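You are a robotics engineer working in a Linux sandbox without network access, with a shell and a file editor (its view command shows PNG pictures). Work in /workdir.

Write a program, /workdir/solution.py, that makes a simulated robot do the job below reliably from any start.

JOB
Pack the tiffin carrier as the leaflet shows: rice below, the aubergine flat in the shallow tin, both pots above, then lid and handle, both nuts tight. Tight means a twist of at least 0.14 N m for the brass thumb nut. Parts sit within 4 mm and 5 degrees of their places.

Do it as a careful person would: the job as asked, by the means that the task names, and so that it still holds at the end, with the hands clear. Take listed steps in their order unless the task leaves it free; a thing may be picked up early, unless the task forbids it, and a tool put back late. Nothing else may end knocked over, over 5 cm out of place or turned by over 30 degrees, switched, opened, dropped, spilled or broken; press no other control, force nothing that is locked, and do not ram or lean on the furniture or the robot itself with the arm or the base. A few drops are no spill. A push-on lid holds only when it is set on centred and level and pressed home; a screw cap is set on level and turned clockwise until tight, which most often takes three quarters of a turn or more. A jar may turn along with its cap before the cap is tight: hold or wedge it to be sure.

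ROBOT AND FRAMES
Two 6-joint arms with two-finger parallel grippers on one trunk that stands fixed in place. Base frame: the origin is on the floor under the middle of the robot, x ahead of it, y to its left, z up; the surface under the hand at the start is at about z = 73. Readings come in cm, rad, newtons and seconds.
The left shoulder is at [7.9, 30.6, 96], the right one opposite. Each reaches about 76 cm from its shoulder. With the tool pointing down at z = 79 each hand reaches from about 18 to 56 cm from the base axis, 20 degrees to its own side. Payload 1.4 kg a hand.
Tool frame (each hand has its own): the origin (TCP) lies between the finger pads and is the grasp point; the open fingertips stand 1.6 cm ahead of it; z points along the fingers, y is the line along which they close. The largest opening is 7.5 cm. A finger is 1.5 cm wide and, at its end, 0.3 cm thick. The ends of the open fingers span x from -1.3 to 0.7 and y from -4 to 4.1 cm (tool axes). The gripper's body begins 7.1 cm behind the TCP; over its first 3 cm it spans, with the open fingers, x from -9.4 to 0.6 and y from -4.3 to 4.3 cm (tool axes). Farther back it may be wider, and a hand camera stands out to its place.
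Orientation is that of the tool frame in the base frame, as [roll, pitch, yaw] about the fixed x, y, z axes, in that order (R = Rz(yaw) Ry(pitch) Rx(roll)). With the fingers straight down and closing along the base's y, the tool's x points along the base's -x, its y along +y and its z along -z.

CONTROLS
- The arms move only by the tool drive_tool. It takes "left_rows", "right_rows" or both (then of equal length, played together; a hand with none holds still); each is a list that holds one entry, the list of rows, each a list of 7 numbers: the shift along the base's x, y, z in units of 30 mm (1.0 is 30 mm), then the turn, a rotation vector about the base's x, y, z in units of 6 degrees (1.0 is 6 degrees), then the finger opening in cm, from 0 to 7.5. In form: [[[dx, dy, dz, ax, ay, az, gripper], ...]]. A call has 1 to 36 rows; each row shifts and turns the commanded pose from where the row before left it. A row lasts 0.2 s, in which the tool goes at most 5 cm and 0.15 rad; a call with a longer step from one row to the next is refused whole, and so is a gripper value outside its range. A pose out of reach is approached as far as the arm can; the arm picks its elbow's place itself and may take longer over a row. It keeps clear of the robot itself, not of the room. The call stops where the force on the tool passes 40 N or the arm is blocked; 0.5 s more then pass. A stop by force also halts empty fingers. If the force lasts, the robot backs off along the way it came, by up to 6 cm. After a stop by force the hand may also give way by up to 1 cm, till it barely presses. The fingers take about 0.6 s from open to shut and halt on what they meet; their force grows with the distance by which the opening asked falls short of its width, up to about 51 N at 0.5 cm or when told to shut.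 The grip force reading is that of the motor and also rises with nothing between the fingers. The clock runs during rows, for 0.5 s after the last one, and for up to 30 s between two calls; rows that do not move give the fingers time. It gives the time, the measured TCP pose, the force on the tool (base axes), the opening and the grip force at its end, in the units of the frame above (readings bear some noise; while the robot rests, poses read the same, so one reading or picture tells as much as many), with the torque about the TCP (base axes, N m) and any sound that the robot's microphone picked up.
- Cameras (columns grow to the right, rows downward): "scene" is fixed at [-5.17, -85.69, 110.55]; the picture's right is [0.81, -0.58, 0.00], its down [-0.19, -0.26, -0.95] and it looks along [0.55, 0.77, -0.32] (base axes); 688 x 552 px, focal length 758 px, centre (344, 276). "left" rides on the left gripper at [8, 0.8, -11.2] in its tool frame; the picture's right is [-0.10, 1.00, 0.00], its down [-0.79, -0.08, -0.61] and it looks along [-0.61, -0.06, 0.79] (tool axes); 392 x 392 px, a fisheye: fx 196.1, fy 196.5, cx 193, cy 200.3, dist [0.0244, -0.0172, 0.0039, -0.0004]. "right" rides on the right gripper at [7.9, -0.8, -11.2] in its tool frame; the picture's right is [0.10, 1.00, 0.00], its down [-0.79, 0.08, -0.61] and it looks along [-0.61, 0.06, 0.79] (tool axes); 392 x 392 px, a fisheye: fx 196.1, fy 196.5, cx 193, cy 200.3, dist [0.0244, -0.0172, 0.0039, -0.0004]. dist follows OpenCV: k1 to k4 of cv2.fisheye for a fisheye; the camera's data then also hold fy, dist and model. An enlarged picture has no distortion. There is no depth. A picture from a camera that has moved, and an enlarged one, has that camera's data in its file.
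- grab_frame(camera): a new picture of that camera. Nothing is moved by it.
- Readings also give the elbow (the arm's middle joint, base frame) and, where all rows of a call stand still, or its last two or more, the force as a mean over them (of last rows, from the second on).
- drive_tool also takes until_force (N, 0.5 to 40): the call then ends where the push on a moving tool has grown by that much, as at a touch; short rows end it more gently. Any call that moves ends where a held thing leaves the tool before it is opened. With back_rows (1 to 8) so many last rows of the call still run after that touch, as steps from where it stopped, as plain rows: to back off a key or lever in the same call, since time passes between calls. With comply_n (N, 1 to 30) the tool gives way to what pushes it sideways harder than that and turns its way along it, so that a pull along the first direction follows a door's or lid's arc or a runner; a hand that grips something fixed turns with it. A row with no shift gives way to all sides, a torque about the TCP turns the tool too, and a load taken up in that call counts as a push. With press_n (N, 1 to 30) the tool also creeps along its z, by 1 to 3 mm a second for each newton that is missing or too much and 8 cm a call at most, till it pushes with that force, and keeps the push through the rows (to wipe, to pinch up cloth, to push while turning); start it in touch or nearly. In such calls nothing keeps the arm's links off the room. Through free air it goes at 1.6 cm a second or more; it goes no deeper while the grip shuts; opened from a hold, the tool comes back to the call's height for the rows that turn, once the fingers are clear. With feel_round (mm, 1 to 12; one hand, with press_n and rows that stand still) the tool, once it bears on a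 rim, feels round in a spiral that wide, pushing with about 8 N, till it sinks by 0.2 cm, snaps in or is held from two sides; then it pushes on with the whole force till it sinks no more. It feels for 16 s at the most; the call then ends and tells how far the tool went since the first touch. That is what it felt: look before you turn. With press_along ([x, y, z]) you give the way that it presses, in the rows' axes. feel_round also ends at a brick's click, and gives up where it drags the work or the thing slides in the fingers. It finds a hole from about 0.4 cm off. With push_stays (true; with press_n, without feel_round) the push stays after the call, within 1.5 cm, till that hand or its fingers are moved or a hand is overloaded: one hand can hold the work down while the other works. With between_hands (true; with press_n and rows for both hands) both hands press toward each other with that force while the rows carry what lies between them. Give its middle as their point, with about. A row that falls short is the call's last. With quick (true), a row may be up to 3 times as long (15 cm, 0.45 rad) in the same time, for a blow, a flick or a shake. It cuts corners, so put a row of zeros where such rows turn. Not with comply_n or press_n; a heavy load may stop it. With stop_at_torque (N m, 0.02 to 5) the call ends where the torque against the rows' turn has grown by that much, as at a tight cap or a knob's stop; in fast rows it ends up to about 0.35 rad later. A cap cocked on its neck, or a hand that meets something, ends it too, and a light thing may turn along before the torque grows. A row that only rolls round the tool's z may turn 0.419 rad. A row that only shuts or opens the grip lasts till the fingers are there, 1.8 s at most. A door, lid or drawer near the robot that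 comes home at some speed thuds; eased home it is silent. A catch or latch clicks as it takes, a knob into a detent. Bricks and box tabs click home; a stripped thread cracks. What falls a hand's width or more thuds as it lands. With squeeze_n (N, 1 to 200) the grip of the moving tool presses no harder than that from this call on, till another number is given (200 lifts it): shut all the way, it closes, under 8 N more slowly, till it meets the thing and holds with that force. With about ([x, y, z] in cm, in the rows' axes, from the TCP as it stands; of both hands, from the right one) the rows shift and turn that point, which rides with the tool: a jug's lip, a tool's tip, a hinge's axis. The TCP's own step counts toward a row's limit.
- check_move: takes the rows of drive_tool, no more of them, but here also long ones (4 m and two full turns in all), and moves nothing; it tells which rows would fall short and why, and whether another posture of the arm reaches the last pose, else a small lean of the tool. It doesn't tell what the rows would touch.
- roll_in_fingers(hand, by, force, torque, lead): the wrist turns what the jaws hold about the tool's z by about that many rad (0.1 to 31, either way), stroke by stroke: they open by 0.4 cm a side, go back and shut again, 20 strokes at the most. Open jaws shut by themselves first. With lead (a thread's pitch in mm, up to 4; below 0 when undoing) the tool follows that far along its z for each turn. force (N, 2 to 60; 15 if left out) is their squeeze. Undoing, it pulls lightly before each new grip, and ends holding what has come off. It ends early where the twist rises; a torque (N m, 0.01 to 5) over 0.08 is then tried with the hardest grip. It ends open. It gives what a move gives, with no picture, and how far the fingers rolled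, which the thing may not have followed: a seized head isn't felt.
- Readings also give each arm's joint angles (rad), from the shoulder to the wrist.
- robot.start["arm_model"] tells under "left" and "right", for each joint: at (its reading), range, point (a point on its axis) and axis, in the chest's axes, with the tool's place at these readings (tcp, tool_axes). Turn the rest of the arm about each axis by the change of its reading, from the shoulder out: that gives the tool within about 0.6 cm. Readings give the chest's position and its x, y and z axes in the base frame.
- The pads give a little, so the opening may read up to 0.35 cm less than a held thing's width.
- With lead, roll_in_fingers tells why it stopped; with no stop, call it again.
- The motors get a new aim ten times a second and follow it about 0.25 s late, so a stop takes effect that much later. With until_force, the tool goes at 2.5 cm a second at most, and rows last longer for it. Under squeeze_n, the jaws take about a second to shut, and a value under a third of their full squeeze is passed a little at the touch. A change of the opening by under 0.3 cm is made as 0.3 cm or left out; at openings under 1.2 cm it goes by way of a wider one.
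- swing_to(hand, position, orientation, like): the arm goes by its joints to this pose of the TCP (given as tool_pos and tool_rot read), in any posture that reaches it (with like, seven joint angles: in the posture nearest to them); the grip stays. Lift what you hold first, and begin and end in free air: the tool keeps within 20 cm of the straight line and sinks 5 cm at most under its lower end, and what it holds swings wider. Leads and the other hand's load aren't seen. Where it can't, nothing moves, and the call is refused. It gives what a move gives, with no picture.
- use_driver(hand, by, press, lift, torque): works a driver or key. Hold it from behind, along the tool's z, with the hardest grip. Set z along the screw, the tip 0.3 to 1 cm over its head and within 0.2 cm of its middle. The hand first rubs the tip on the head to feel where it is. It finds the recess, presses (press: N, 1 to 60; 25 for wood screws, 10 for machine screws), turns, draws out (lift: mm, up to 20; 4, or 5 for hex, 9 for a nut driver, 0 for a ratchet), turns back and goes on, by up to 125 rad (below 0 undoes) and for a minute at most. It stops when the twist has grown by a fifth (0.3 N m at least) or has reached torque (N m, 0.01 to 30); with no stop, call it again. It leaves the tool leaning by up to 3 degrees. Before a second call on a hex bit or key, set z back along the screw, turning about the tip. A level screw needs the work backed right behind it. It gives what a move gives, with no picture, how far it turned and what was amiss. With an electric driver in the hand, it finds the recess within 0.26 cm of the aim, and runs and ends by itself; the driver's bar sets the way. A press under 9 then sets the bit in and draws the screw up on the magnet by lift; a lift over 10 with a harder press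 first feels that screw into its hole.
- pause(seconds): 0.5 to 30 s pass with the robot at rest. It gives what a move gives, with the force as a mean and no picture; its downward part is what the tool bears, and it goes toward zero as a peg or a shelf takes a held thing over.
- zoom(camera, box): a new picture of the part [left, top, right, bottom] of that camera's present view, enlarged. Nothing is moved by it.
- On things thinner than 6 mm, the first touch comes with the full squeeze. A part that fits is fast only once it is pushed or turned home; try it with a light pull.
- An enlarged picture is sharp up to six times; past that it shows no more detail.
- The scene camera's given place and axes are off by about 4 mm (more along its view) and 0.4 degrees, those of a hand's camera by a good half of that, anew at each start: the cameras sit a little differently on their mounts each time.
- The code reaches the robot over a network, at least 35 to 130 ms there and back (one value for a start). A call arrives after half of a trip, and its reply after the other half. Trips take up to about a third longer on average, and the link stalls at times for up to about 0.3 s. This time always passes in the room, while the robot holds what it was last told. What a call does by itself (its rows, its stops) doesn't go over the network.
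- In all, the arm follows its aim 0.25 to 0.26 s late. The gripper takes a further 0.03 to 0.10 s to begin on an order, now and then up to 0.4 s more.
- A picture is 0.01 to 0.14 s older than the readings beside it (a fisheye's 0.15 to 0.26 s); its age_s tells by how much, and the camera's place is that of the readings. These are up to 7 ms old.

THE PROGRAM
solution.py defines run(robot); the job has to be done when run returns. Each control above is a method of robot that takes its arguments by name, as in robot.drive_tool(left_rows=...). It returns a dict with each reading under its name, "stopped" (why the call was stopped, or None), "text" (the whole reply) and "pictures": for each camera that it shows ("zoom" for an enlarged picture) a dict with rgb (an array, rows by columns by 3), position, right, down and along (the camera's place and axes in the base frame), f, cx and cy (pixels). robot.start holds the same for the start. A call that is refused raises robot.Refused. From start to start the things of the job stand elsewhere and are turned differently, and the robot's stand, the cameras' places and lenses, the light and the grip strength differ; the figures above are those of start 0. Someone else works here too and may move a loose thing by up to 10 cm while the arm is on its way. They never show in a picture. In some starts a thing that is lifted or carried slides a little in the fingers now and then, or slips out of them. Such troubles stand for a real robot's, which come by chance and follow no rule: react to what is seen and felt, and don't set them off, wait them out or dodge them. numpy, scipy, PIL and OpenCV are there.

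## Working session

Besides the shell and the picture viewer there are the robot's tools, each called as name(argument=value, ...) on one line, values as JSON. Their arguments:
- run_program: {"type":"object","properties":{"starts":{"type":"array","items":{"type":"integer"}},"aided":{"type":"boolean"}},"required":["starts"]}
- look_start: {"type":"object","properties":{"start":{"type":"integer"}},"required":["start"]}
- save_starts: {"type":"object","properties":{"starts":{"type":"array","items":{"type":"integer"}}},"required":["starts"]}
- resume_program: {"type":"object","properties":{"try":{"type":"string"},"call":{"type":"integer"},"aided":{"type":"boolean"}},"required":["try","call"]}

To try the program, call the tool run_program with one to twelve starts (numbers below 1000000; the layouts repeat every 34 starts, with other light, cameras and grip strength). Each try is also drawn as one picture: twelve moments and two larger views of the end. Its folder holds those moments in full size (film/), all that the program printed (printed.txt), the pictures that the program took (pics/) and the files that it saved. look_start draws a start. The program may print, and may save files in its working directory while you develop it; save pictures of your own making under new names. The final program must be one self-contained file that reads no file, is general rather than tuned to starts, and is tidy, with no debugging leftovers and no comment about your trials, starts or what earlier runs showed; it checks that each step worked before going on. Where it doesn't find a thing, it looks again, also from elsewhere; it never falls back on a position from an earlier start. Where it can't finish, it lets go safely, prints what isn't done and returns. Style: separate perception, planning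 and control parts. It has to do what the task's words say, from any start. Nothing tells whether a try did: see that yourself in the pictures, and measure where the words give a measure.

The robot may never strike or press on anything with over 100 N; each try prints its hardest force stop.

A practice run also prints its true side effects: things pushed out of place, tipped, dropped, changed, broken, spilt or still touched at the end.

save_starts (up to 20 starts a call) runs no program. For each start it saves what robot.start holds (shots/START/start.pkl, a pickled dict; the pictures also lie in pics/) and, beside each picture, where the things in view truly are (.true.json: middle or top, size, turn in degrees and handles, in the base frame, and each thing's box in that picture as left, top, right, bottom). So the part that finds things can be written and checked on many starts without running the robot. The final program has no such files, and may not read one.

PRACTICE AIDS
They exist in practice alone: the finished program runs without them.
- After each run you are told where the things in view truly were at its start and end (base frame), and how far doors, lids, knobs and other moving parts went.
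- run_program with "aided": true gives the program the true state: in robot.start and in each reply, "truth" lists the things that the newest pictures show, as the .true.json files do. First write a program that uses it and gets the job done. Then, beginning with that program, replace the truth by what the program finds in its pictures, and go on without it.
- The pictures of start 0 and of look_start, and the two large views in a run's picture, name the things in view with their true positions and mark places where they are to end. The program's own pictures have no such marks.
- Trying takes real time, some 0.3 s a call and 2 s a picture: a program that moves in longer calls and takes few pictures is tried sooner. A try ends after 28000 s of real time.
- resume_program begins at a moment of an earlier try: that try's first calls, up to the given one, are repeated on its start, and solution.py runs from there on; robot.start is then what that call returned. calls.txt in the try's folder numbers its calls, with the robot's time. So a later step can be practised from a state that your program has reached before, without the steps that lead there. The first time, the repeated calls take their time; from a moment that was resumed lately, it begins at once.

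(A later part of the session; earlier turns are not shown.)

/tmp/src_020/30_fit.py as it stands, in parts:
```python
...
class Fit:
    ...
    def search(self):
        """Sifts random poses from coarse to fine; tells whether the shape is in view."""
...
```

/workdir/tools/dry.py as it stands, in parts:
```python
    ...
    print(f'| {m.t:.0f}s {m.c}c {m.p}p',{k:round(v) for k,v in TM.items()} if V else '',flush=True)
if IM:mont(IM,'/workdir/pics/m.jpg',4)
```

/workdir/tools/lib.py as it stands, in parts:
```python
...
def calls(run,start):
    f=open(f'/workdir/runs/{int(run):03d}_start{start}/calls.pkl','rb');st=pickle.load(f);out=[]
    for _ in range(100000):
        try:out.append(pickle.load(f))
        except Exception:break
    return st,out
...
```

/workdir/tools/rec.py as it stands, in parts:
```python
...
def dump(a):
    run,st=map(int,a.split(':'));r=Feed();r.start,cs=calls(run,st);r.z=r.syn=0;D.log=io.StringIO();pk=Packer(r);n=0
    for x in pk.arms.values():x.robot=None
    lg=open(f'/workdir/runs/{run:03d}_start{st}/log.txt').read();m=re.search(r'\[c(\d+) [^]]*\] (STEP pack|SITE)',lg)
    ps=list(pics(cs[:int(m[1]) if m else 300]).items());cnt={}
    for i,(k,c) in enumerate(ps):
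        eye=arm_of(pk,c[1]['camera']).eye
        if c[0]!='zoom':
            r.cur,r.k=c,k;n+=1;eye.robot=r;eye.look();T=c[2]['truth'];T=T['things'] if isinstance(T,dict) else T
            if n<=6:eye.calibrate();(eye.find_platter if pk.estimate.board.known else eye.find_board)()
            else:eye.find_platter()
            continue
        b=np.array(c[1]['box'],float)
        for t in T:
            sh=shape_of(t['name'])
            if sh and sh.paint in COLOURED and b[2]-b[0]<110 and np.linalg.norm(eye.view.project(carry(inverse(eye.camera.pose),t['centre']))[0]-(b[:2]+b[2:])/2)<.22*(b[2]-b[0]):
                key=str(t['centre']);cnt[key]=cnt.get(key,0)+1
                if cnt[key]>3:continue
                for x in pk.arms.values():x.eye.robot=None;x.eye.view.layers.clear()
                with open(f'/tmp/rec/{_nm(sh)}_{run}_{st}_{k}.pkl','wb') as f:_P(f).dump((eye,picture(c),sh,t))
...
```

```bash
cd /workdir; cp solution.py /tmp/final_020.py; ls runs/020_start1055 ; ls runs/020_start1055/pics | wc -l; ls runs/020_start1055/pics | tail -4; head -c 900 runs/020_start1055/calls.txt; cat runs/020_start1055/pics/$(ls runs/020_start1055/pics | grep json | tail -1) | tr -d ' \n' | cut -c1-600
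```

```text
calls.txt
film
film.png
pics
printed.txt
solution.py
848
956_left.json
956_left.png
958_left.json
958_left.png
1 2.4 s drive_tool
2 4.9 s drive_tool
3 7.7 s drive_tool
4 7.8 s grab_frame
5 11.6 s drive_tool
6 11.7 s grab_frame
7 15.8 s drive_tool
8 15.9 s grab_frame
9 19.2 s drive_tool
10 19.3 s grab_frame
11 23.4 s drive_tool
12 23.6 s grab_frame
13 27.6 s drive_tool
14 27.7 s grab_frame
15 30.7 s drive_tool
16 30.8 s grab_frame
17 33.1 s zoom
18 34.2 s zoom
19 35.3 s zoom
20 35.6 s zoom
21 39.5 s drive_tool
22 39.6 s grab_frame
23 42.6 s drive_tool
24 42.7 s grab_frame
25 44.4 s zoom
26 44.7 s zoom
27 45.5 s zoom
28 45.8 s zoom
29 46.1 s zoom
30 46.3 s zoom
31 46.9 s zoom
32 50.0 s drive_tool
33 50.1 s grab_frame
34 53.6 s drive_tool
35 53.7 s grab_frame
36 54.8 s zoom
37 55.2 s zoom
38 59.4 s drive_tool
39 59.5 s grab_frame
40 60.6 s zoom
41 61.1 s zoom
42 61.6 s zoom
43 64.9 s drive_tool
44 65.0 s grab_frame
45 69.1 s drive_tool
46 69.2 s grab_frame
47 71.5 s drive_tool
48 71.6 s grab_frame
4{"position":[19.06,42.4,99.34],"right":[0.8781,0.4671,0.104],"down":[-0.1193,0.0032,0.9929],"along":[0.4633,-0.8843,0.0585],"f":196.1,"cx":193.0,"cy":200.3,"fy":196.5,"dist":[0.0244,-0.0172,0.0039,-0.0004],"model":"fisheye","age_s":0.171}
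```

View /workdir/runs/020_start1055/film.png

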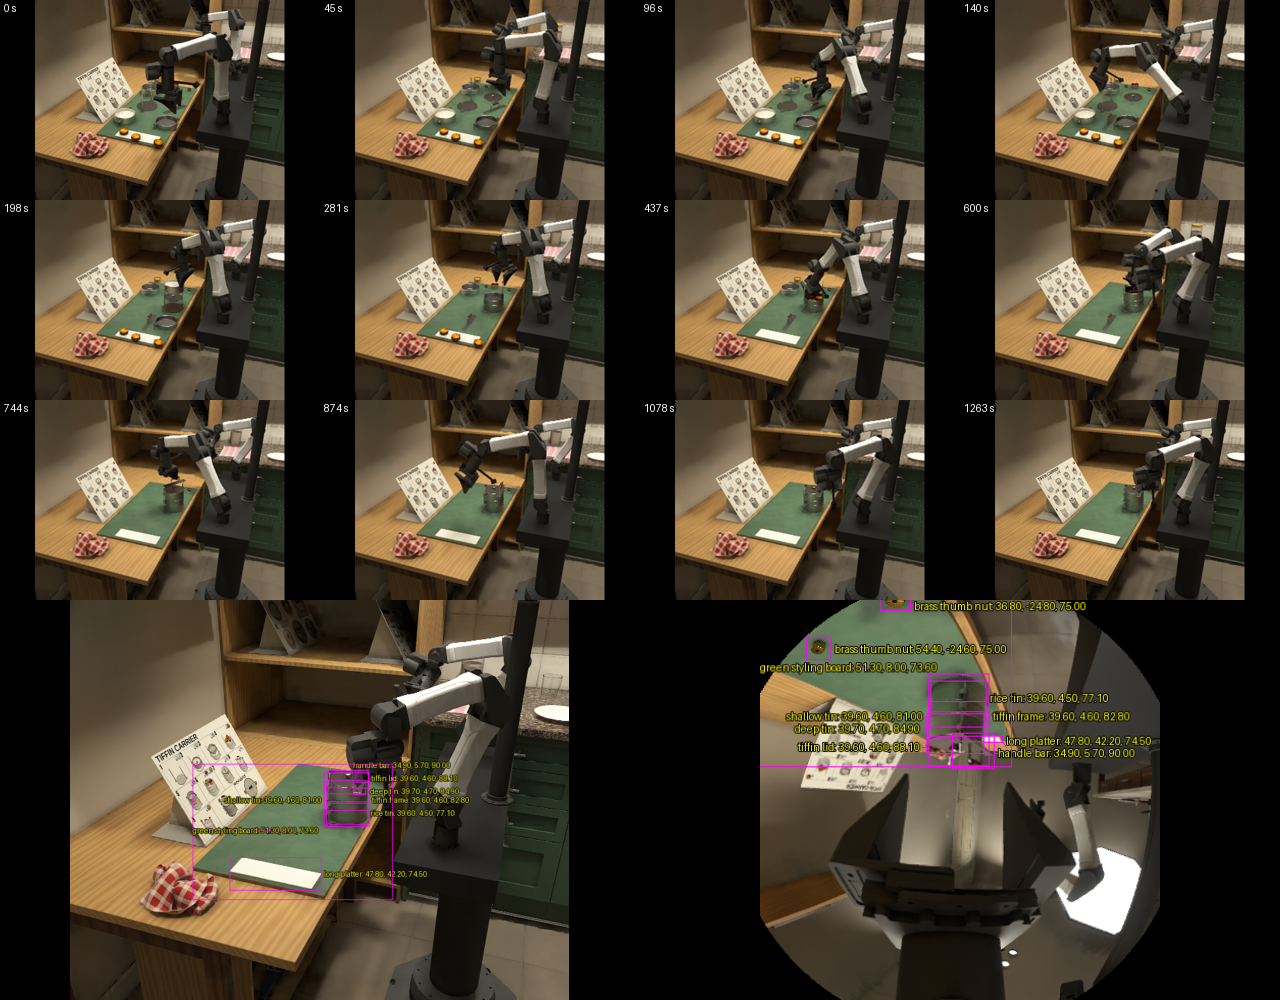

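```bash
cd /workdir && cat > tools/pm.py <<'EOF'
# pm.py RUN START t0 t1 [filter] [step]: montage of the program's pictures between two times
import sys,glob,cv2,numpy as np,json,os
run,st,t0,t1=int(sys.argv[1]),sys.argv[2],float(sys.argv[3]),float(sys.argv[4]);flt=sys.argv[5] if len(sys.argv)>5 else '';step=int(sys.argv[6]) if len(sys.argv)>6 else 1
d=f'/workdir/runs/{run:03d}_start{st}';T={int(l.split()[0]):float(l.split()[1]) for l in open(d+'/calls.txt') if l[0].isdigit()}
fs=[f for f in sorted(glob.glob(d+'/pics/*.png'),key=lambda f:int(os.path.basename(f).split('_')[0])) if t0<=T.get(int(os.path.basename(f).split('_')[0]),-1)<=t1 and flt in os.path.basename(f)][::step]
W=int(os.environ.get('W',200));C=int(os.environ.get('C',7));ims=[]
for f in fs[:C*6]:
    n=int(os.path.basename(f).split('_')[0]);im=cv2.resize((255*(cv2.imread(f)/255)**.7).astype('u1')[::-1,::-1],(W,W),interpolation=cv2.INTER_AREA);cv2.putText(im,f'{n} {T[n]:.0f}s',(2,12),0,.45,(0,255,255));ims.append(im)
print(len(fs));ims+=[0*ims[0]]*(-len(ims)%C)
cv2.imwrite('/workdir/pics/m.jpg',np.vstack([np.hstack(ims[i:i+C]) for i in range(0,len(ims),C)]))
EOF
ls runs/020_start1055/pics | sed -n 100,108p; python3 tools/pm.py 20 1055 640 860 zoom
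```

```text
107_left.png
108_zoom.json
108_zoom.png
118_left.json
118_left.png
120_zoom.json
120_zoom.png
125_left.json
125_left.png
42
```

View /workdir/pics/m.jpg

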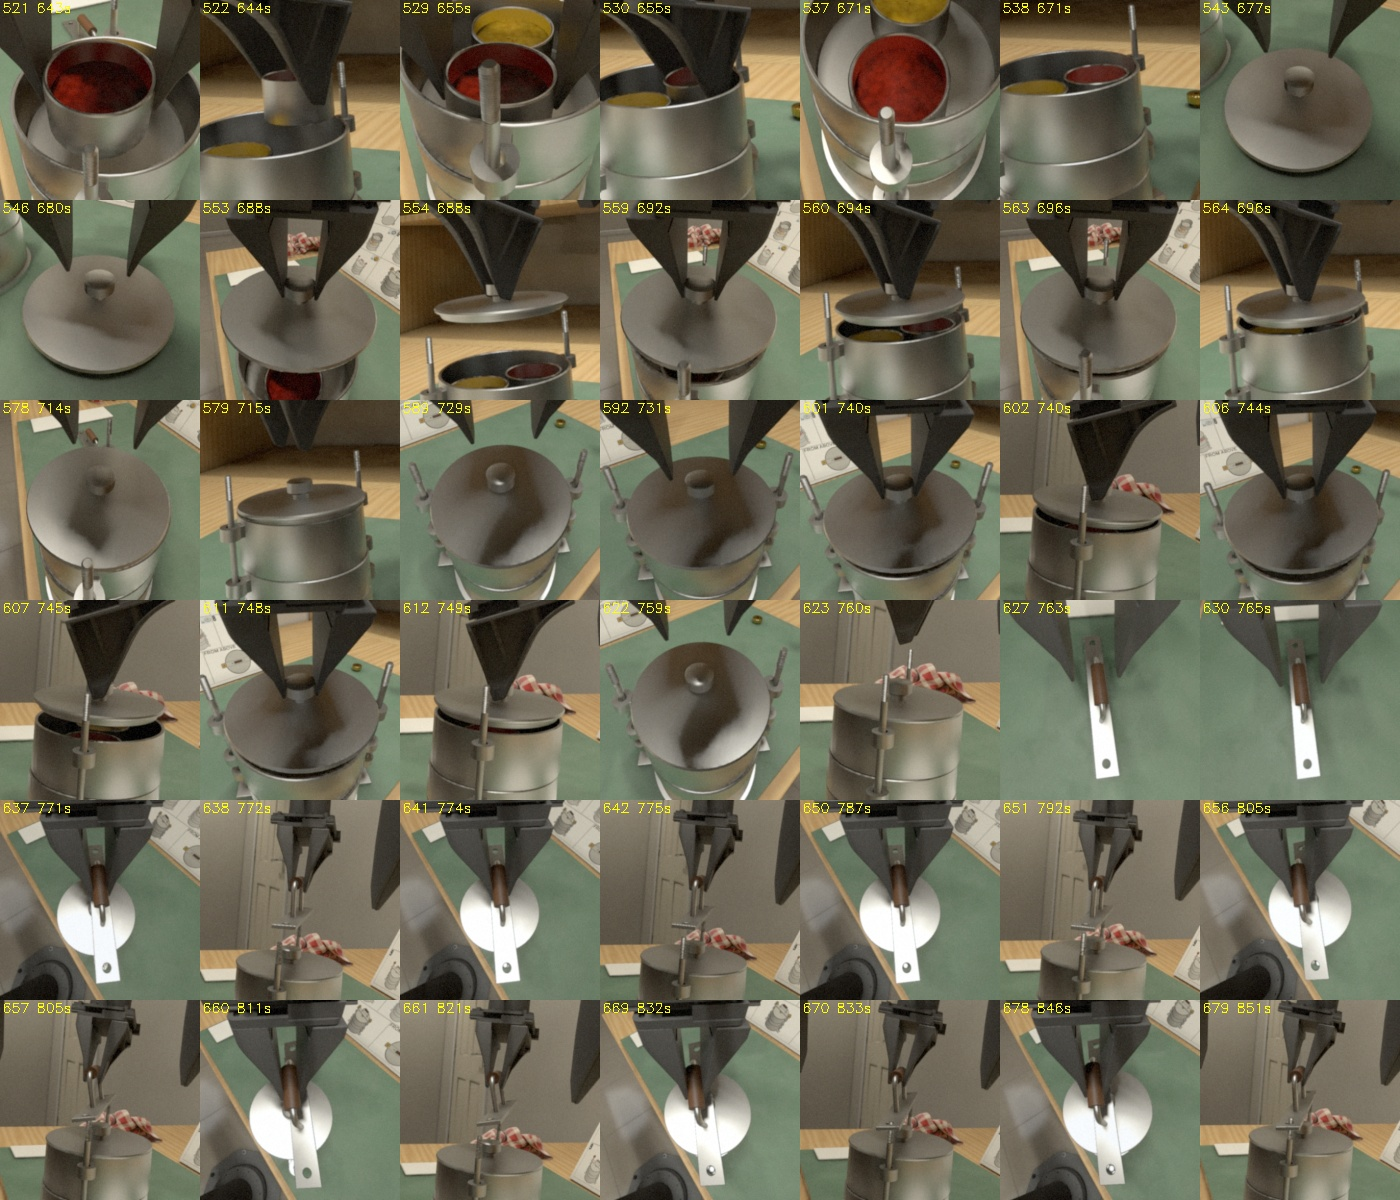

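```bash
cd /workdir && W=300 C=5 python3 tools/pm.py 20 1055 780 990 zoom; sed -n '630,720p' runs/020_start1055/calls.txt | awk '{printf "%s:%s%s ",$1,$2,substr($4,1,1)}'
```

```text
19
630:764.6d 631:765.7d 632:766.7d 633:767.7d 634:768.8d 635:769.6d 636:771.0d 637:771.1g 638:771.5z 639:771.8z 640:773.0d 641:774.0d 642:775.0d 643:776.1d 644:777.1d 645:778.1d 646:779.9d 647:781.1d 648:782.0d 649:782.1g 650:786.6g 651:792.2d 652:798.3d 653:799.5d 654:799.6g 655:803.3d 656:804.9d 657:805.0g 658:805.4z 659:805.8g 660:811.0g 661:820.8d 662:822.0d 663:822.1g 664:824.9d 665:825.0g 666:829.2d 667:829.3g 668:831.9d 669:832.0g 670:833.3z 671:833.9z 672:837.1d 673:837.2g 674:840.8d 675:840.9g 676:842.8z 677:845.7d 678:845.8g 679:851.2d 680:851.3g 681:854.1d 682:854.2g 683:855.4z 684:858.6d 685:858.7g 686:863.6d 687:863.7g 688:867.1d 689:867.2g 690:871.7d 691:871.8g 692:873.6z 693:877.0d 694:877.2g 695:881.0d 696:881.1g 697:886.2d 698:886.3g 699:890.7d 700:890.8g 701:892.4z 702:896.8d 703:896.9g 704:900.3d 705:900.4g 706:904.7d 707:904.8g 708:908.5d 709:908.6g 710:909.8z 711:910.1z 712:913.8d 713:914.0g 714:915.6z 715:918.9d 716:919.0g 717:922.8d 718:922.9g 719:924.4z 720:924.7z 
```

View /workdir/pics/m.jpg

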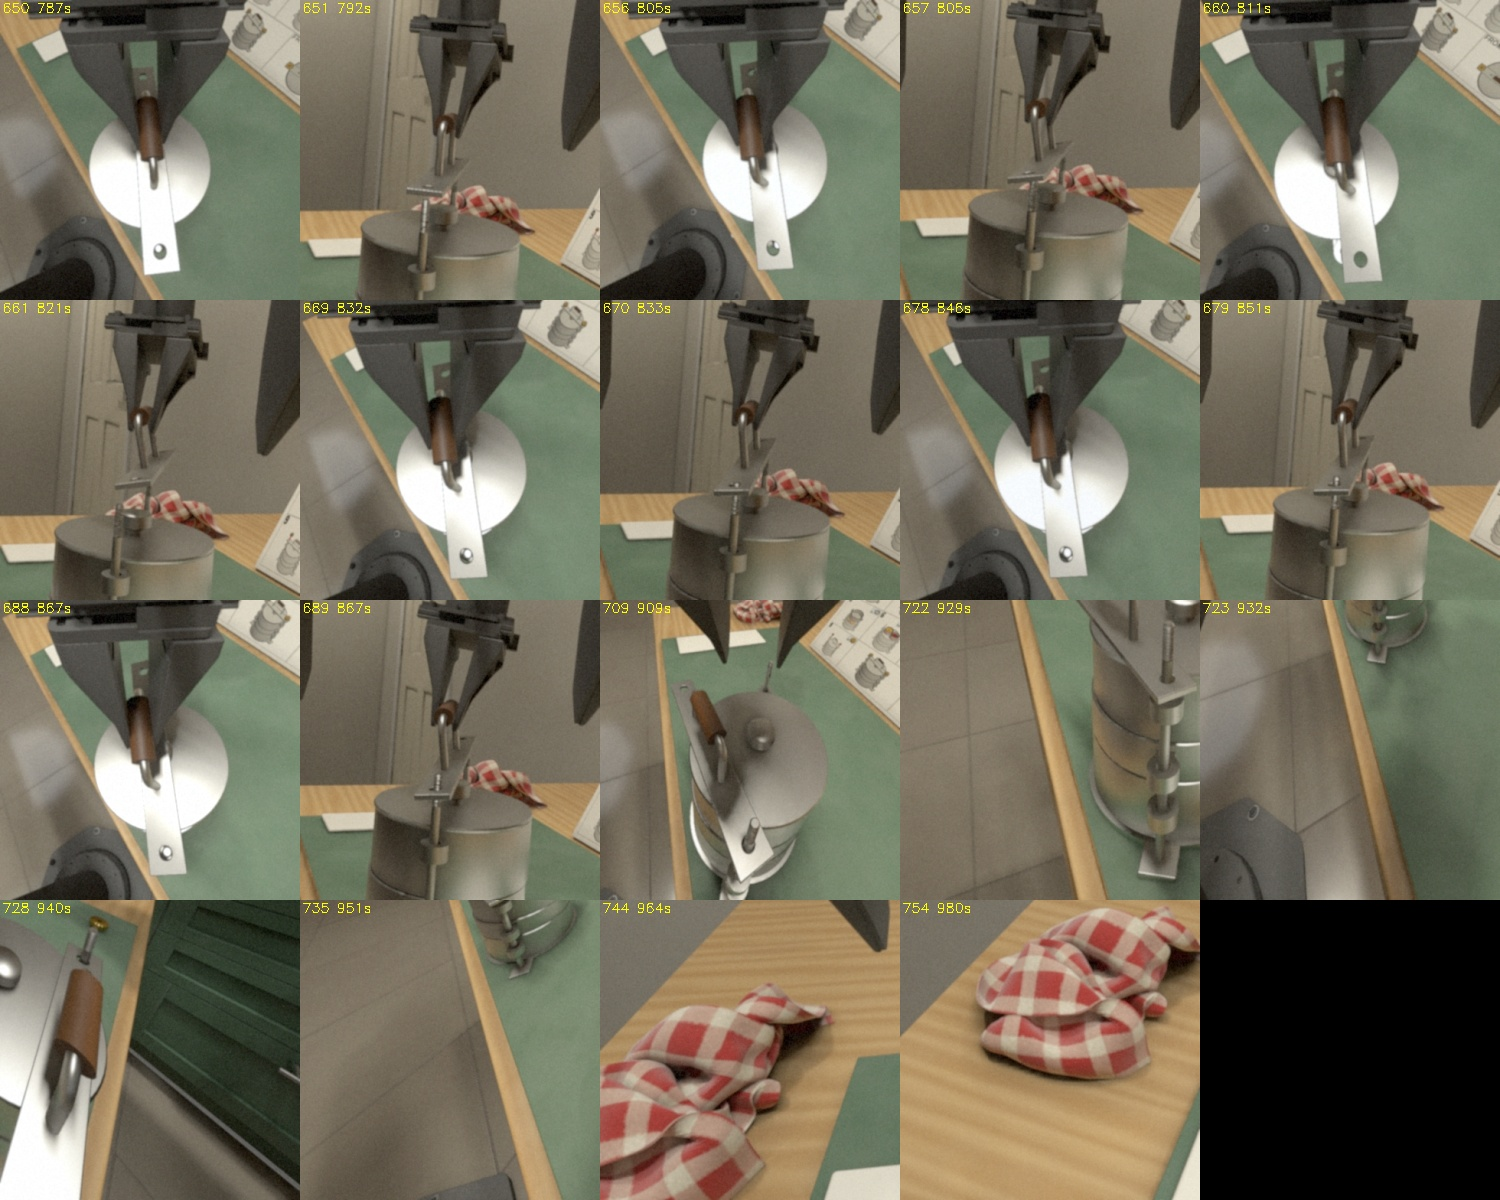

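```bash
cd /workdir && python3 - <<'EOF'
s=open('/workdir/tools/pm.py').read()
s=s.replace("fs=[f for f in sorted(","""N=sorted({int(os.path.basename(f).split('_')[0]) for f in glob.glob(d+'/pics/*.png')}-{0});CS=[l.split() for l in open(d+'/calls.txt') if 'drive' not in l];T={n:float(c[1]) for n,c in zip(N,CS)};K={n:c[0] for n,c in zip(N,CS)}
fs=[f for f in sorted(""").replace("f'{n} {T[n]:.0f}s'","f'{n} c{K[n]} {T[n]:.0f}s'")
open('/workdir/tools/pm.py','w').write(s)
EOF
python3 tools/pm.py 20 1043 880 1180 zoom
```

```text
40
```

View /workdir/pics/m.jpg

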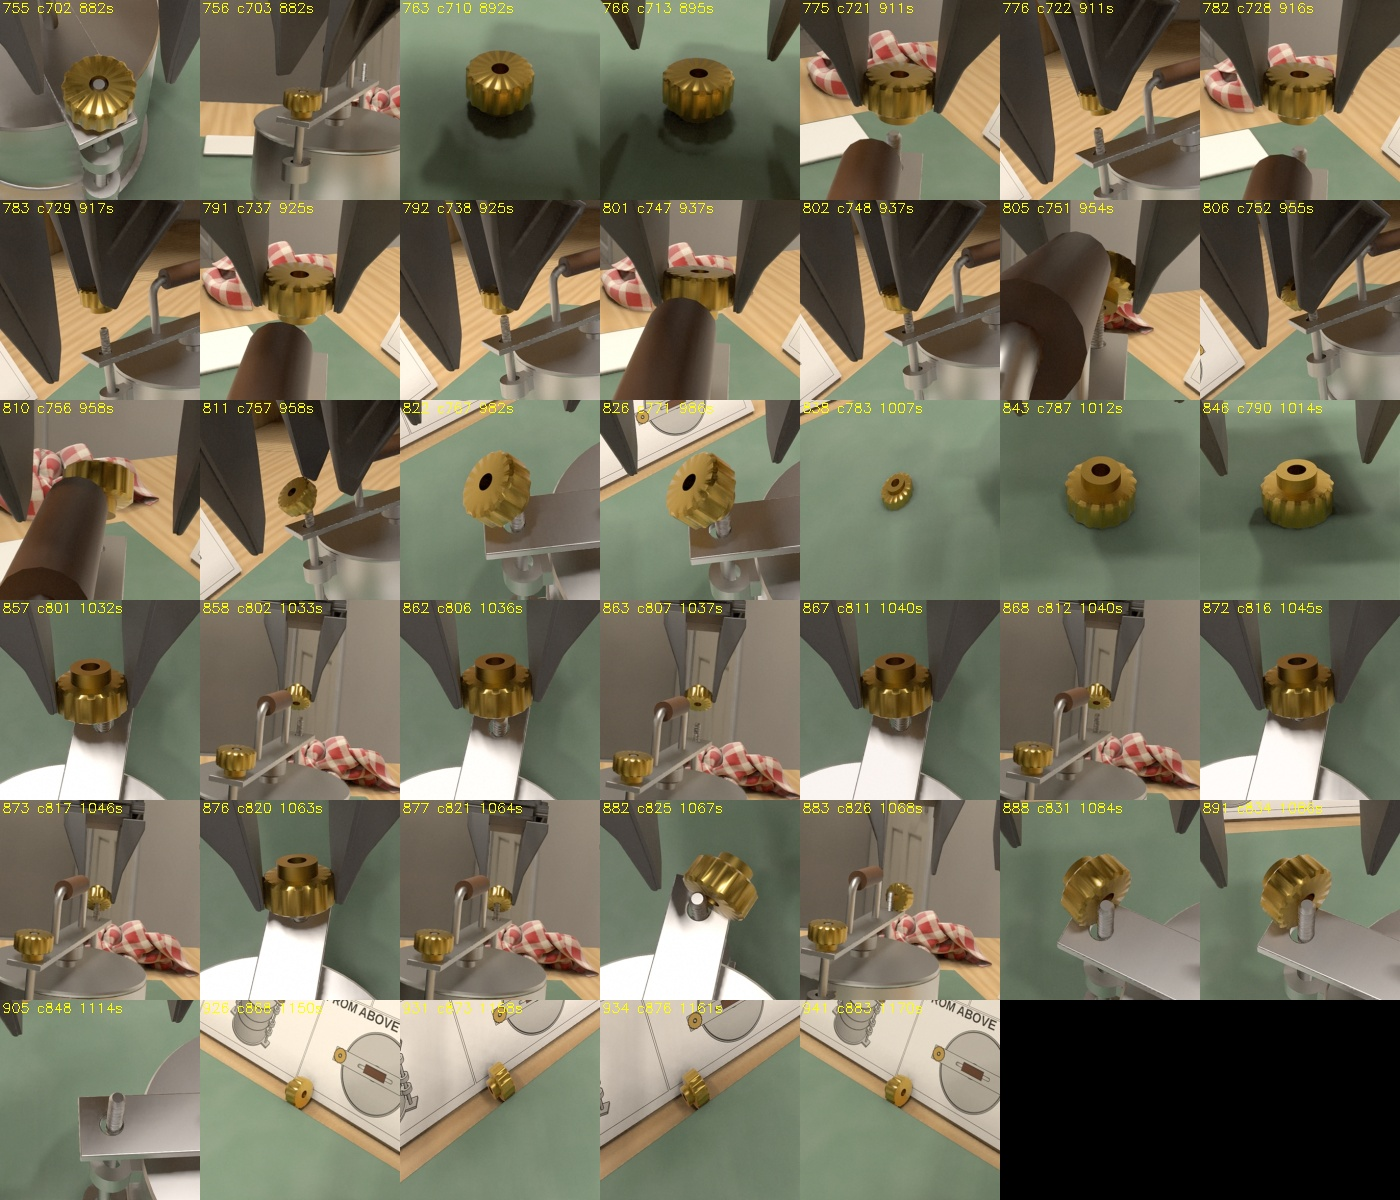

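```bash
cd /workdir && for r in 017 018; do for d in runs/${r}_start*; do awk -v d=$d '/INSERT nut/{if(s)print s; s=d" "$8" "$(NF-2)" "$(NF-1)" "} /PRESS \{\}/{s=s"p"} /PRESS \{.feel/{s=s"F"} /DONE nut/{s=s" ok"} END{if(s)print s}' $d/log.txt | sed 's/runs\/0//;s/_start/:/' | tr '\n' ';'; done; echo; done; echo; for r in 015 017 018; do for d in runs/${r}_start*; do awk -v d=$d '/INSERT handle/{if(s)print s; s=d" "$8" "$(NF-2)" "$(NF-1)" ";f=1} f&&/(obs|UNSEEN) bar/{s=s"o"} /DONE handle/{s=s" ok";f=0} END{if(s)print s}' $d/log.txt | sed 's/runs\/0//;s/_start/:/' | tr '\n' ';'; done; echo; done; python3 tools/pm.py 20 1037 1000 1400 zoom
```

```text
17:37 right hd60 ln10 pF ok;17:37 right hd27 ln10 pF ok;17:44 right hd45 ln11 p ok;17:44 right hd47 ln22 p ok;17:47 right hd57 ln11 pFpF ok;17:47 right hd143 ln-11 ;17:48 right hd45 ln33 pF ok;17:48 right hd43 ln22 pF ok;17:58 right hd15 ln11 p ok;17:58 right hd46 ln11 pF ok;17:74 right hd74 ln10 pF ok;17:74 right hd55 ln22 pF ok;17:76 right hd-61 ln-11 pF ok;17:85 right hd60 ln11 p ok;17:85 right hd32 ln21 pF ok;17:86 right hd17 ln10 p ok;17:86 right hd43 ln11 pFpFp ok;17:90 right hd18 ln11 pFpFpF ok;17:90 right hd166 ln-30 p ok;17:98 right hd15 ln11 p ok;17:98 right hd148 ln-11 p ok;
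18:62 left hd75 ln-22 pFpF ok;18:62 right hd58 ln10 pF ok;18:70 right hd61 ln11 p ok;18:70 right hd30 ln10 ;18:70 right hd29 ln12 pFpFp ok;18:75 right hd68 ln11 p ok;18:75 right hd37 ln11 p ok;18:77 right hd-140 ln11 ;18:77 right hd40 ln11 p;18:77 right hd29 ln11 p ok;18:77 right hd164 ln-10 pF ok;18:87 right hd30 ln11 pF ok;18:87 right hd45 ln10 p ok;18:89 right hd61 ln10 p ok;18:89 right hd28 ln10 pF ok;18:91 right hd44 ln10 p ok;18:91 right hd45 ln33 p ok;18:95 right hd59 ln11 pF ok;18:95 left hd-35 ln22 pFpF ok;18:97 right hd-43 ln-0 p ok;18:97 right hd-61 ln-10 pF ok;18:99 right hd61 ln11 p ok;18:99 right hd32 ln11 p ok;

15:34 right hd-59 ln0 ooooo ok;15:35 left hd59 ln-1 ooooo ok;15:49 left hd-32 ln21 ooooo ok;15:52 right hd60 ln32 ooooooooo ok;15:62 left hd60 ln0 ;15:62 left hd61 ln-11 ooooo ok;
17:37 left hd-31 ln22 ooooo ok;17:44 left hd-121 ln10 ooooo ok;17:47 left hd-34 ln11 ooooo ok;17:48 left hd-120 ln-0 ooooo ok;17:58 left hd-90 ln34 ooooooooo ok;17:62 left hd62 ln19 ;17:74 right hd89 ln22 ooooo ok;17:76 right hd89 ln22 ooooo ok;17:85 right hd-29 ln11 ooooo ok;17:86 right hd-57 ln-1 ooooo ok;17:90 right hd152 ln-11 ooooo ok;17:98 left hd-32 ln21 ooooo ok;
18:62 right hd60 ln31 ooooooooo ok;18:70 left hd-29 ln22 ooooo ok;18:75 right hd137 ln-11 ooooo;18:75 right hd-22 ln-1 ooooooooo ok;18:77 right hd150 ln-0 ooooooooo ok;18:87 right hd-58 ln0 ooooo ok;18:89 right hd-29 ln11 ooooooooo ok;18:91 right hd59 ln22 ooooo ok;18:95 left hd58 ln-12 ooooooooo ok;18:97 right hd151 ln-1 ooooo ok;18:99 left hd-29 ln11 ooooo ok;
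66
```

View /workdir/pics/m.jpg

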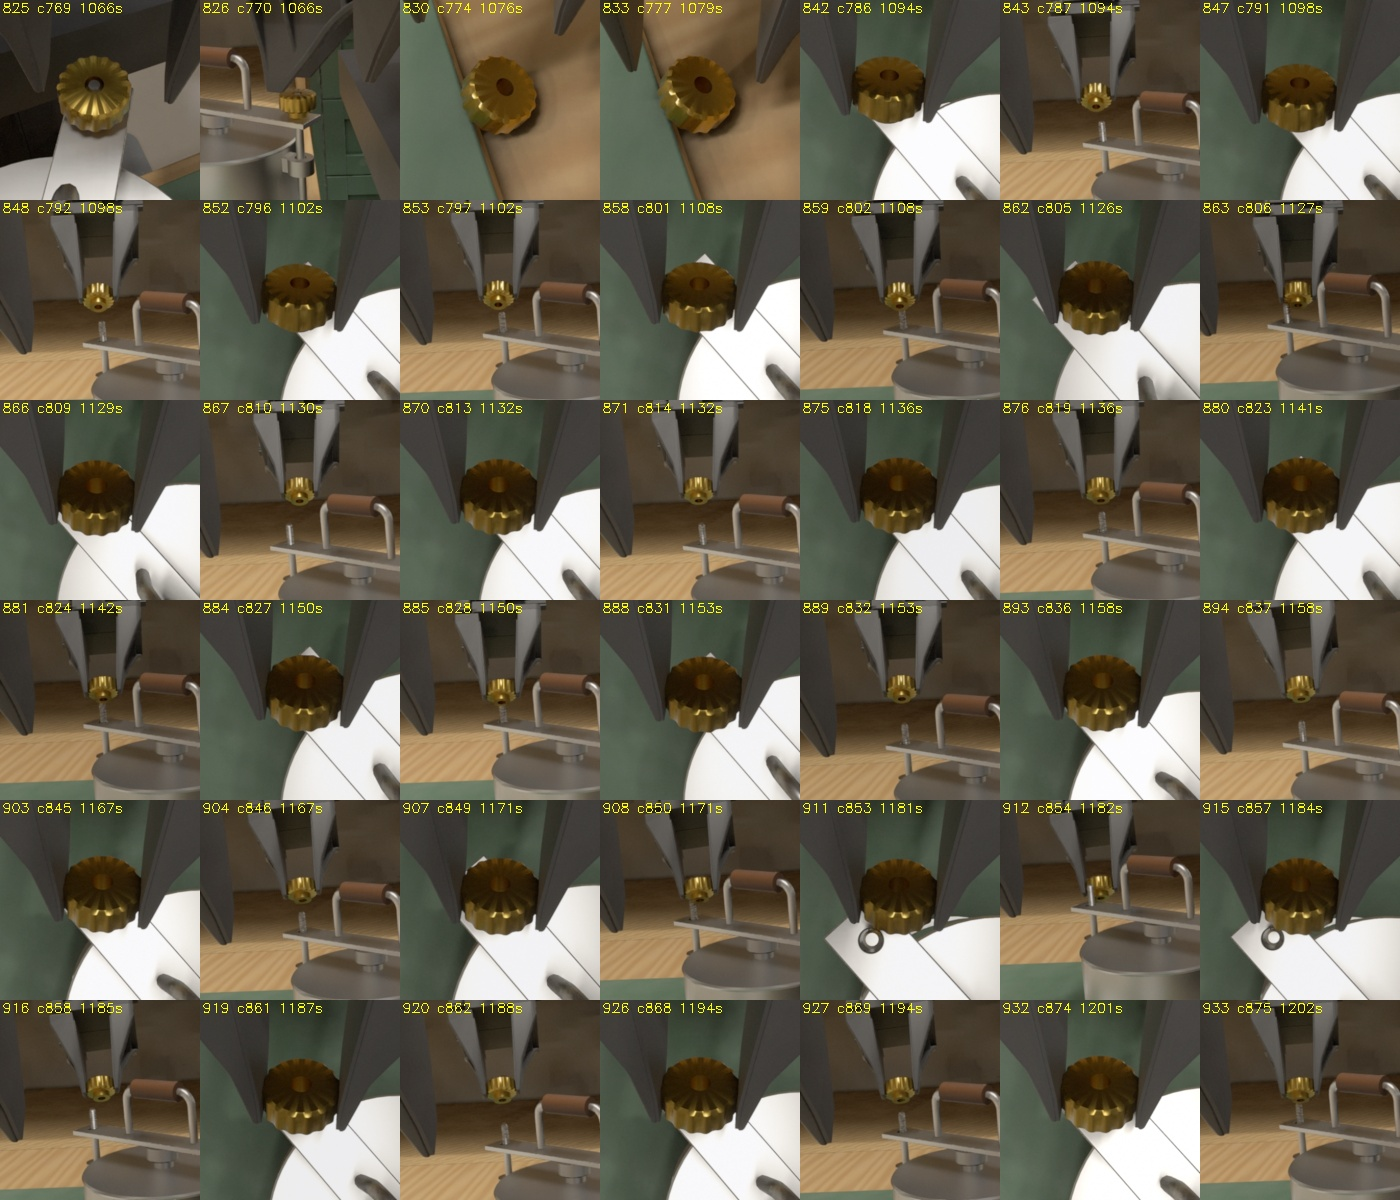

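```bash
cd /workdir && cat > tools/_a.py <<'EOF'
import re,glob
for f in sorted(glob.glob('/workdir/runs/01[78]_start*/log.txt')):
    out=[];last=None;on=False
    for l in open(f):
        if 'INSERT nut' in l:on=True;out.append('\n '+f[15:17]+':'+f[23:25])
        if 'DONE nut' in l:on=False
        m=re.search(r'(obs|UNSEEN) nut rel \[(.*?)\] ax\[(.*?)\].*TRUE \[(.*?)\] t(\d+)',l)
        if on and m:
            e,a,t=[list(map(float,m[i].split())) for i in (2,3,4)]
            d=lambda p:((abs(p[0])-7.4)**2+p[1]**2)**.5
            last=f"{d(e):.2f}/{d(t):.2f} t{(a[0]**2+a[1]**2)**.5:.0f}/{m[5]}"
            if out[-1] in 'pF':out.append(f"(z{e[2]:.1f} t{(a[0]**2+a[1]**2)**.5:.0f}/{m[5]})")
        if on and 'PRESS {}' in l:out+=[last or '','p']
        if on and 'feel_round' in l:out+=['F']
    print(*out,end='')
EOF
python3 tools/_a.py; cat tools/replay.py | head -60 | cut -c1-220
```

```text
 17:37 0.11/0.17 t1/2 p (z17.2 t0/2) F (z16.2 t0/0) 
 17:37 0.06/0.15 t1/1 p (z17.0 t1/1) F (z16.0 t2/0)
 17:44 0.02/0.12 t0/0 p (z16.1 t0/0) 
 17:44 0.10/0.17 t1/3 p (z16.1 t1/0)
 17:47 0.06/0.08 t0/0 p (z17.2 t0/6) F (z17.1 t7/8) 0.09/0.16 t1/2 p (z17.3 t0/1) F (z16.3 t3/0) 
 17:47
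 17:48 0.03/0.08 t1/0 p (z17.3 t1/1) F (z16.2 t0/0) 
 17:48 0.02/0.24 t0/1 p (z16.9 t0/1) F (z16.0 t2/0)
 17:58 0.06/0.08 t1/2 p (z16.1 t0/0) 
 17:58 0.01/0.22 t1/5 p (z17.1 t1/5) F (z16.2 t3/0)
 17:74 0.13/0.11 t1/7 p (z17.1 t1/7) F (z16.2 t2/6) 
 17:74 0.05/0.06 t1/2 p (z17.3 t1/2) F (z16.6 t18/22)
 17:76 0.10/0.07 t1/1 p (z17.2 t5/3) F (z16.5 t2/13)
 17:85 0.08/0.13 t1/1 p (z16.3 t1/0) 
 17:85 0.15/0.38 t1/2 p (z17.2 t0/2) F (z16.2 t1/0)
 17:86 0.10/0.07 t1/0 p (z16.1 t1/0) 
 17:86 0.11/0.22 t0/0 p (z17.2 t1/0) F (z17.0 t4/3) 0.17/0.06 t0/0 p (z17.2 t0/0) F (z17.1 t3/2) 0.07/0.05 t1/5 p (z16.1 t1/0)
 17:90 0.15/0.21 t1/1 p (z17.0 t1/1) F (z17.1 t2/3) 0.06/0.18 t0/3 p (z16.9 t0/3) F (z17.0 t3/2) 0.09/0.33 t1/4 p (z17.1 t1/4) F (z16.1 t1/0) 
 17:90 0.09/0.16 t0/0 p (z16.2 t1/0)
 17:98 0.08/0.26 t1/1 p (z16.1 t1/0) 
 17:98 0.08/0.40 t0/3 p (z16.2 t1/0)
 18:62 0.06/0.05 t0/0 p (z17.2 t1/1) F (z16.8 t1/1) 0.13/0.13 t1/2 p (z17.1 t1/1) F (z16.2 t2/0) 
 18:62 0.11/0.18 t1/1 p (z17.1 t1/3) F (z16.1 t3/0)
 18:70 0.08/0.19 t0/0 p (z16.3 t0/0) 
 18:70 
 18:70 0.06/0.13 t1/0 p (z17.3 t0/0) F (z17.3 t2/3) 0.10/0.17 t1/0 p (z17.3 t0/1) F (z17.3 t4/4) 0.04/0.21 t1/3 p (z16.3 t1/0)
 18:75 0.04/0.04 t1/1 p (z16.3 t1/0) 
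 18:75 0.06/0.06 t1/0 p (z16.1 t1/0)
 18:77 
 18:77 0.07/0.24 t1/1 p (z15.9 t1/1) 
 18:77 0.07/0.08 t1/1 p (z16.1 t1/0) 
 18:77 0.07/0.18 t0/1 p (z17.2 t1/0) F (z16.2 t2/0)
 18:87 0.10/0.15 t0/1 p (z17.1 t1/1) F (z16.1 t4/0) 
 18:87 0.05/0.04 t0/0 p (z16.2 t1/0)
 18:89 0.11/0.13 t0/0 p (z16.2 t1/0) 
 18:89 0.07/0.11 t1/1 p (z17.2 t1/1) F (z16.2 t3/0)
 18:91 0.23/0.20 t1/1 p (z16.3 t1/7) 
 18:91 0.09/0.19 t0/1 p (z16.3 t0/0)
 18:95 0.11/0.09 t1/0 p (z17.2 t1/0) F (z16.2 t2/0) 
 18:95 0.07/0.36 t0/1 p (z17.1 t1/2) F (z17.1 t2/4) 0.03/0.28 t1/1 p (z16.8 t0/2) F (z16.0 t1/0)
 18:97 0.03/0.13 t0/1 p (z16.3 t0/0) 
 18:97 0.04/0.15 t0/1 p (z17.0 t2/5) F (z16.1 t5/0)
 18:99 0.11/0.08 t0/1 p (z16.2 t0/0) 
 18:99 0.06/0.06 t1/2 p (z16.2 t0/0)# replay.py RUN START STATE SHAPE [leaflet index]: reruns one step's perception on recorded pictures
from lib import *
import io
exec(open('/workdir/src/90_dev.py').read().replace("cv2.imwrite(f'dbg/","cv2.imwrite(f'/tmp/dbg/"));os.makedirs('/tmp/dbg',exist_ok=True)
class End(Exception):pass
class Replay:
    class Refused(Exception):pass
    def __init__(s,run,start,call):
        s.start,s.cs=calls(run,start);s.i=call;s.op={};D.pic=sum(1 for c in s.cs[:call] if c[2].get('pictures'))
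        for c in s.cs[:call]:s.key(c[1],True)
    def key(s,k,keep=False):
        for side in SIDES:
            if side+'_rows' in k:
                o=k[side+'_rows'][0][-1][6]==0;ch=s.op.get(side,False)!=o
                if keep:s.op[side]=o
                return side,ch
        return None,False
    def step(s):
        if s.i>=len(s.cs):raise End
        c=s.cs[s.i];s.i+=1;D.n=s.i;side,ch=s.key(c[1],True)
        if side:arm_of(s.pk,side).note(c[2]);s.last=D.last=c[2]
        elif not c[2].get('pictures'):raise End
        return c,ch
    def drive_tool(s,**k):
        side,ch=s.key(k)
        for _ in range(99):
            if s.i>=len(s.cs):raise End
            sd,c2=s.key(s.cs[s.i][1])
            if ch and not sd:raise End
            if not sd or c2 and not ch:break
            s.step()
            if c2:break
        return s.last
    def grab_frame(s,camera,box=None):
        for _ in range(99):
            c,ch=s.step()
            if ch:raise End
            if c[2].get('pictures'):
                _flush();D.pic+=1
                if c[1]['camera']!=camera or bool(box)!=(c[0]=='zoom') or box and abs(np.subtract(box,c[1]['box']).reshape(2,2).mean(0)).max()>25:continue
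                D.truth=c[2].get('truth');return {'pictures':{'zoom' if box else camera:picture(c)}}
    zoom=grab_frame
def replay(run,start,call,index,show='obs|UNSEEN|confirm|SETB'):
    D.robot=r=Replay(run,start,call);D.log=io.StringIO();D.im=None
    r.pk=pk=_unmerge(_U(open(f'/workdir/runs/{int(run):03d}_start{start}/state_{call}.pkl','rb')).load())
    r.last=next((c[2] for c in r.cs[:call][::-1] if c[0]=='drive_tool'),r.start)
    Eye.discover=lambda e:0;Planner.parking=lambda *a:NO_MOVE
    Planner.route=lambda s,h,e:[e]
    try:pk.pack(*LEAFLET[index][1:])
    except (End,Setback):pass
    _flush()
    for q in D.log.getvalue().split('\n'):
        if re.search(show,q):print(re.sub(r' t\d+ w\d+ u\d+| y-?[\d.]+| F\[.*','',re.sub(' +',' ',q)))
    return pk
if __name__=='__main__':
    for a in sys.argv[1:]:print(a);replay(*map(int,a.split(':')),**({'show':os.environ['S']} if 'S' in os.environ else {}))
```

```bash
cd /workdir && python3 tools/pm.py 20 1046 530 780 zoom; cp pics/m.jpg pics/m1.jpg; python3 tools/pm.py 20 1031 230 360 zoom
```

```text
60
26
```

View /workdir/pics/m1.jpg

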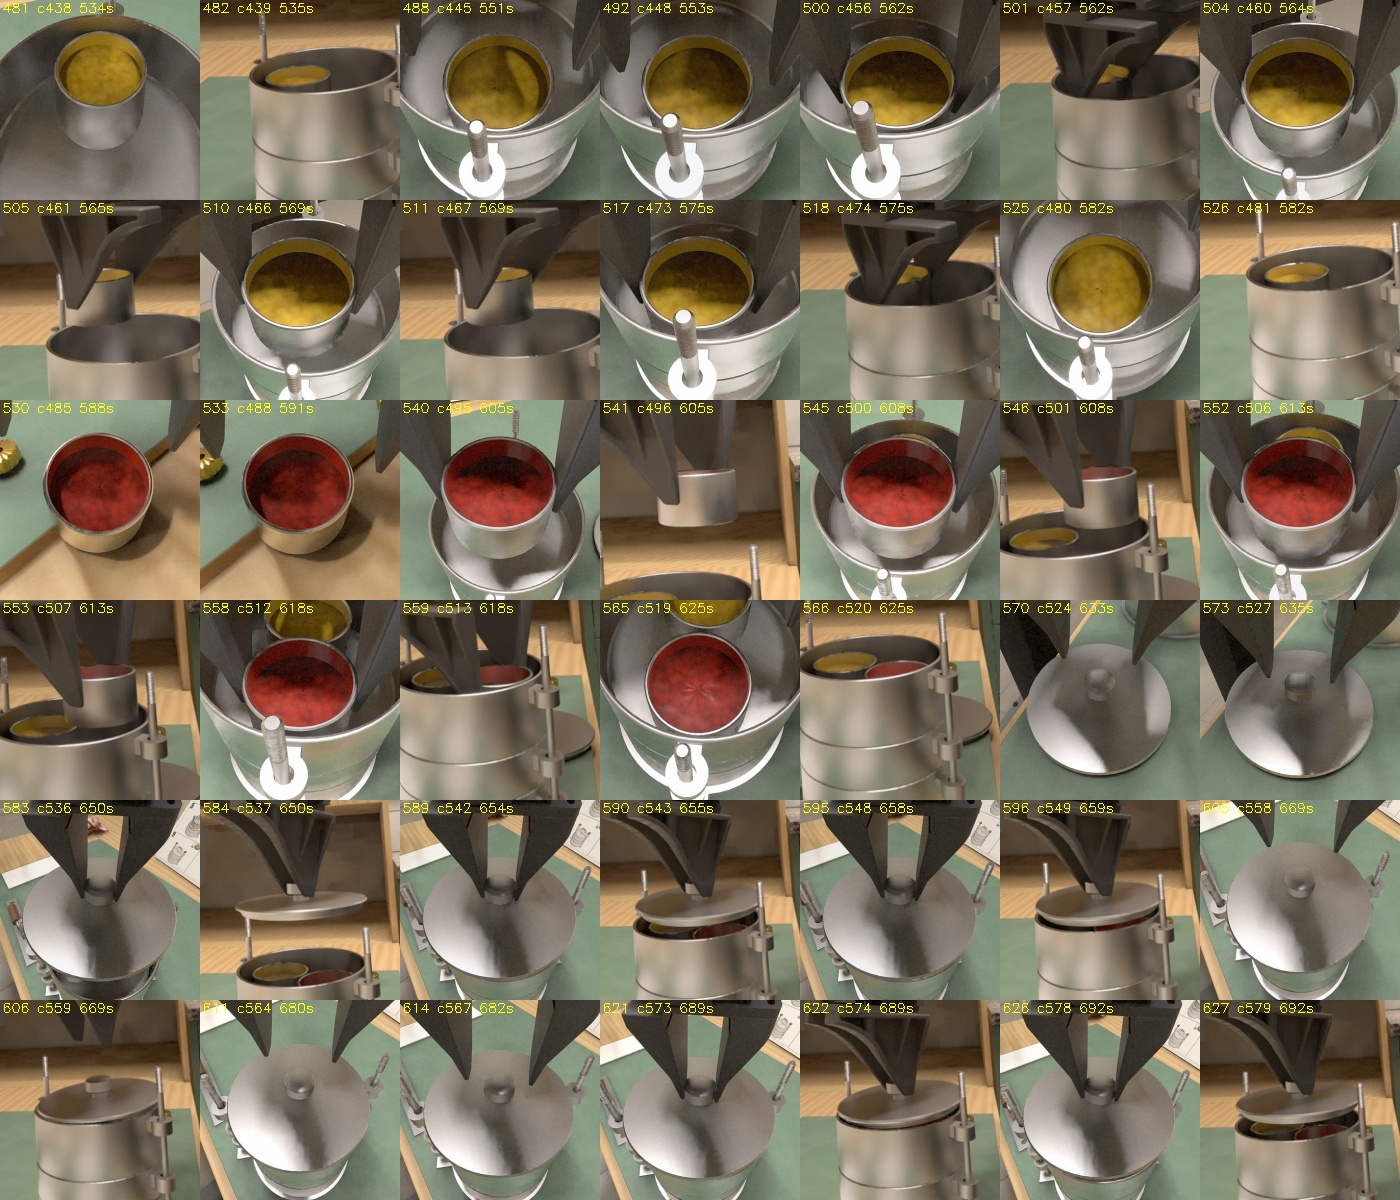

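```bash
cd /workdir && W=460 C=3 python3 tools/pm.py 20 1055 771.3 800
```

```text
5
```

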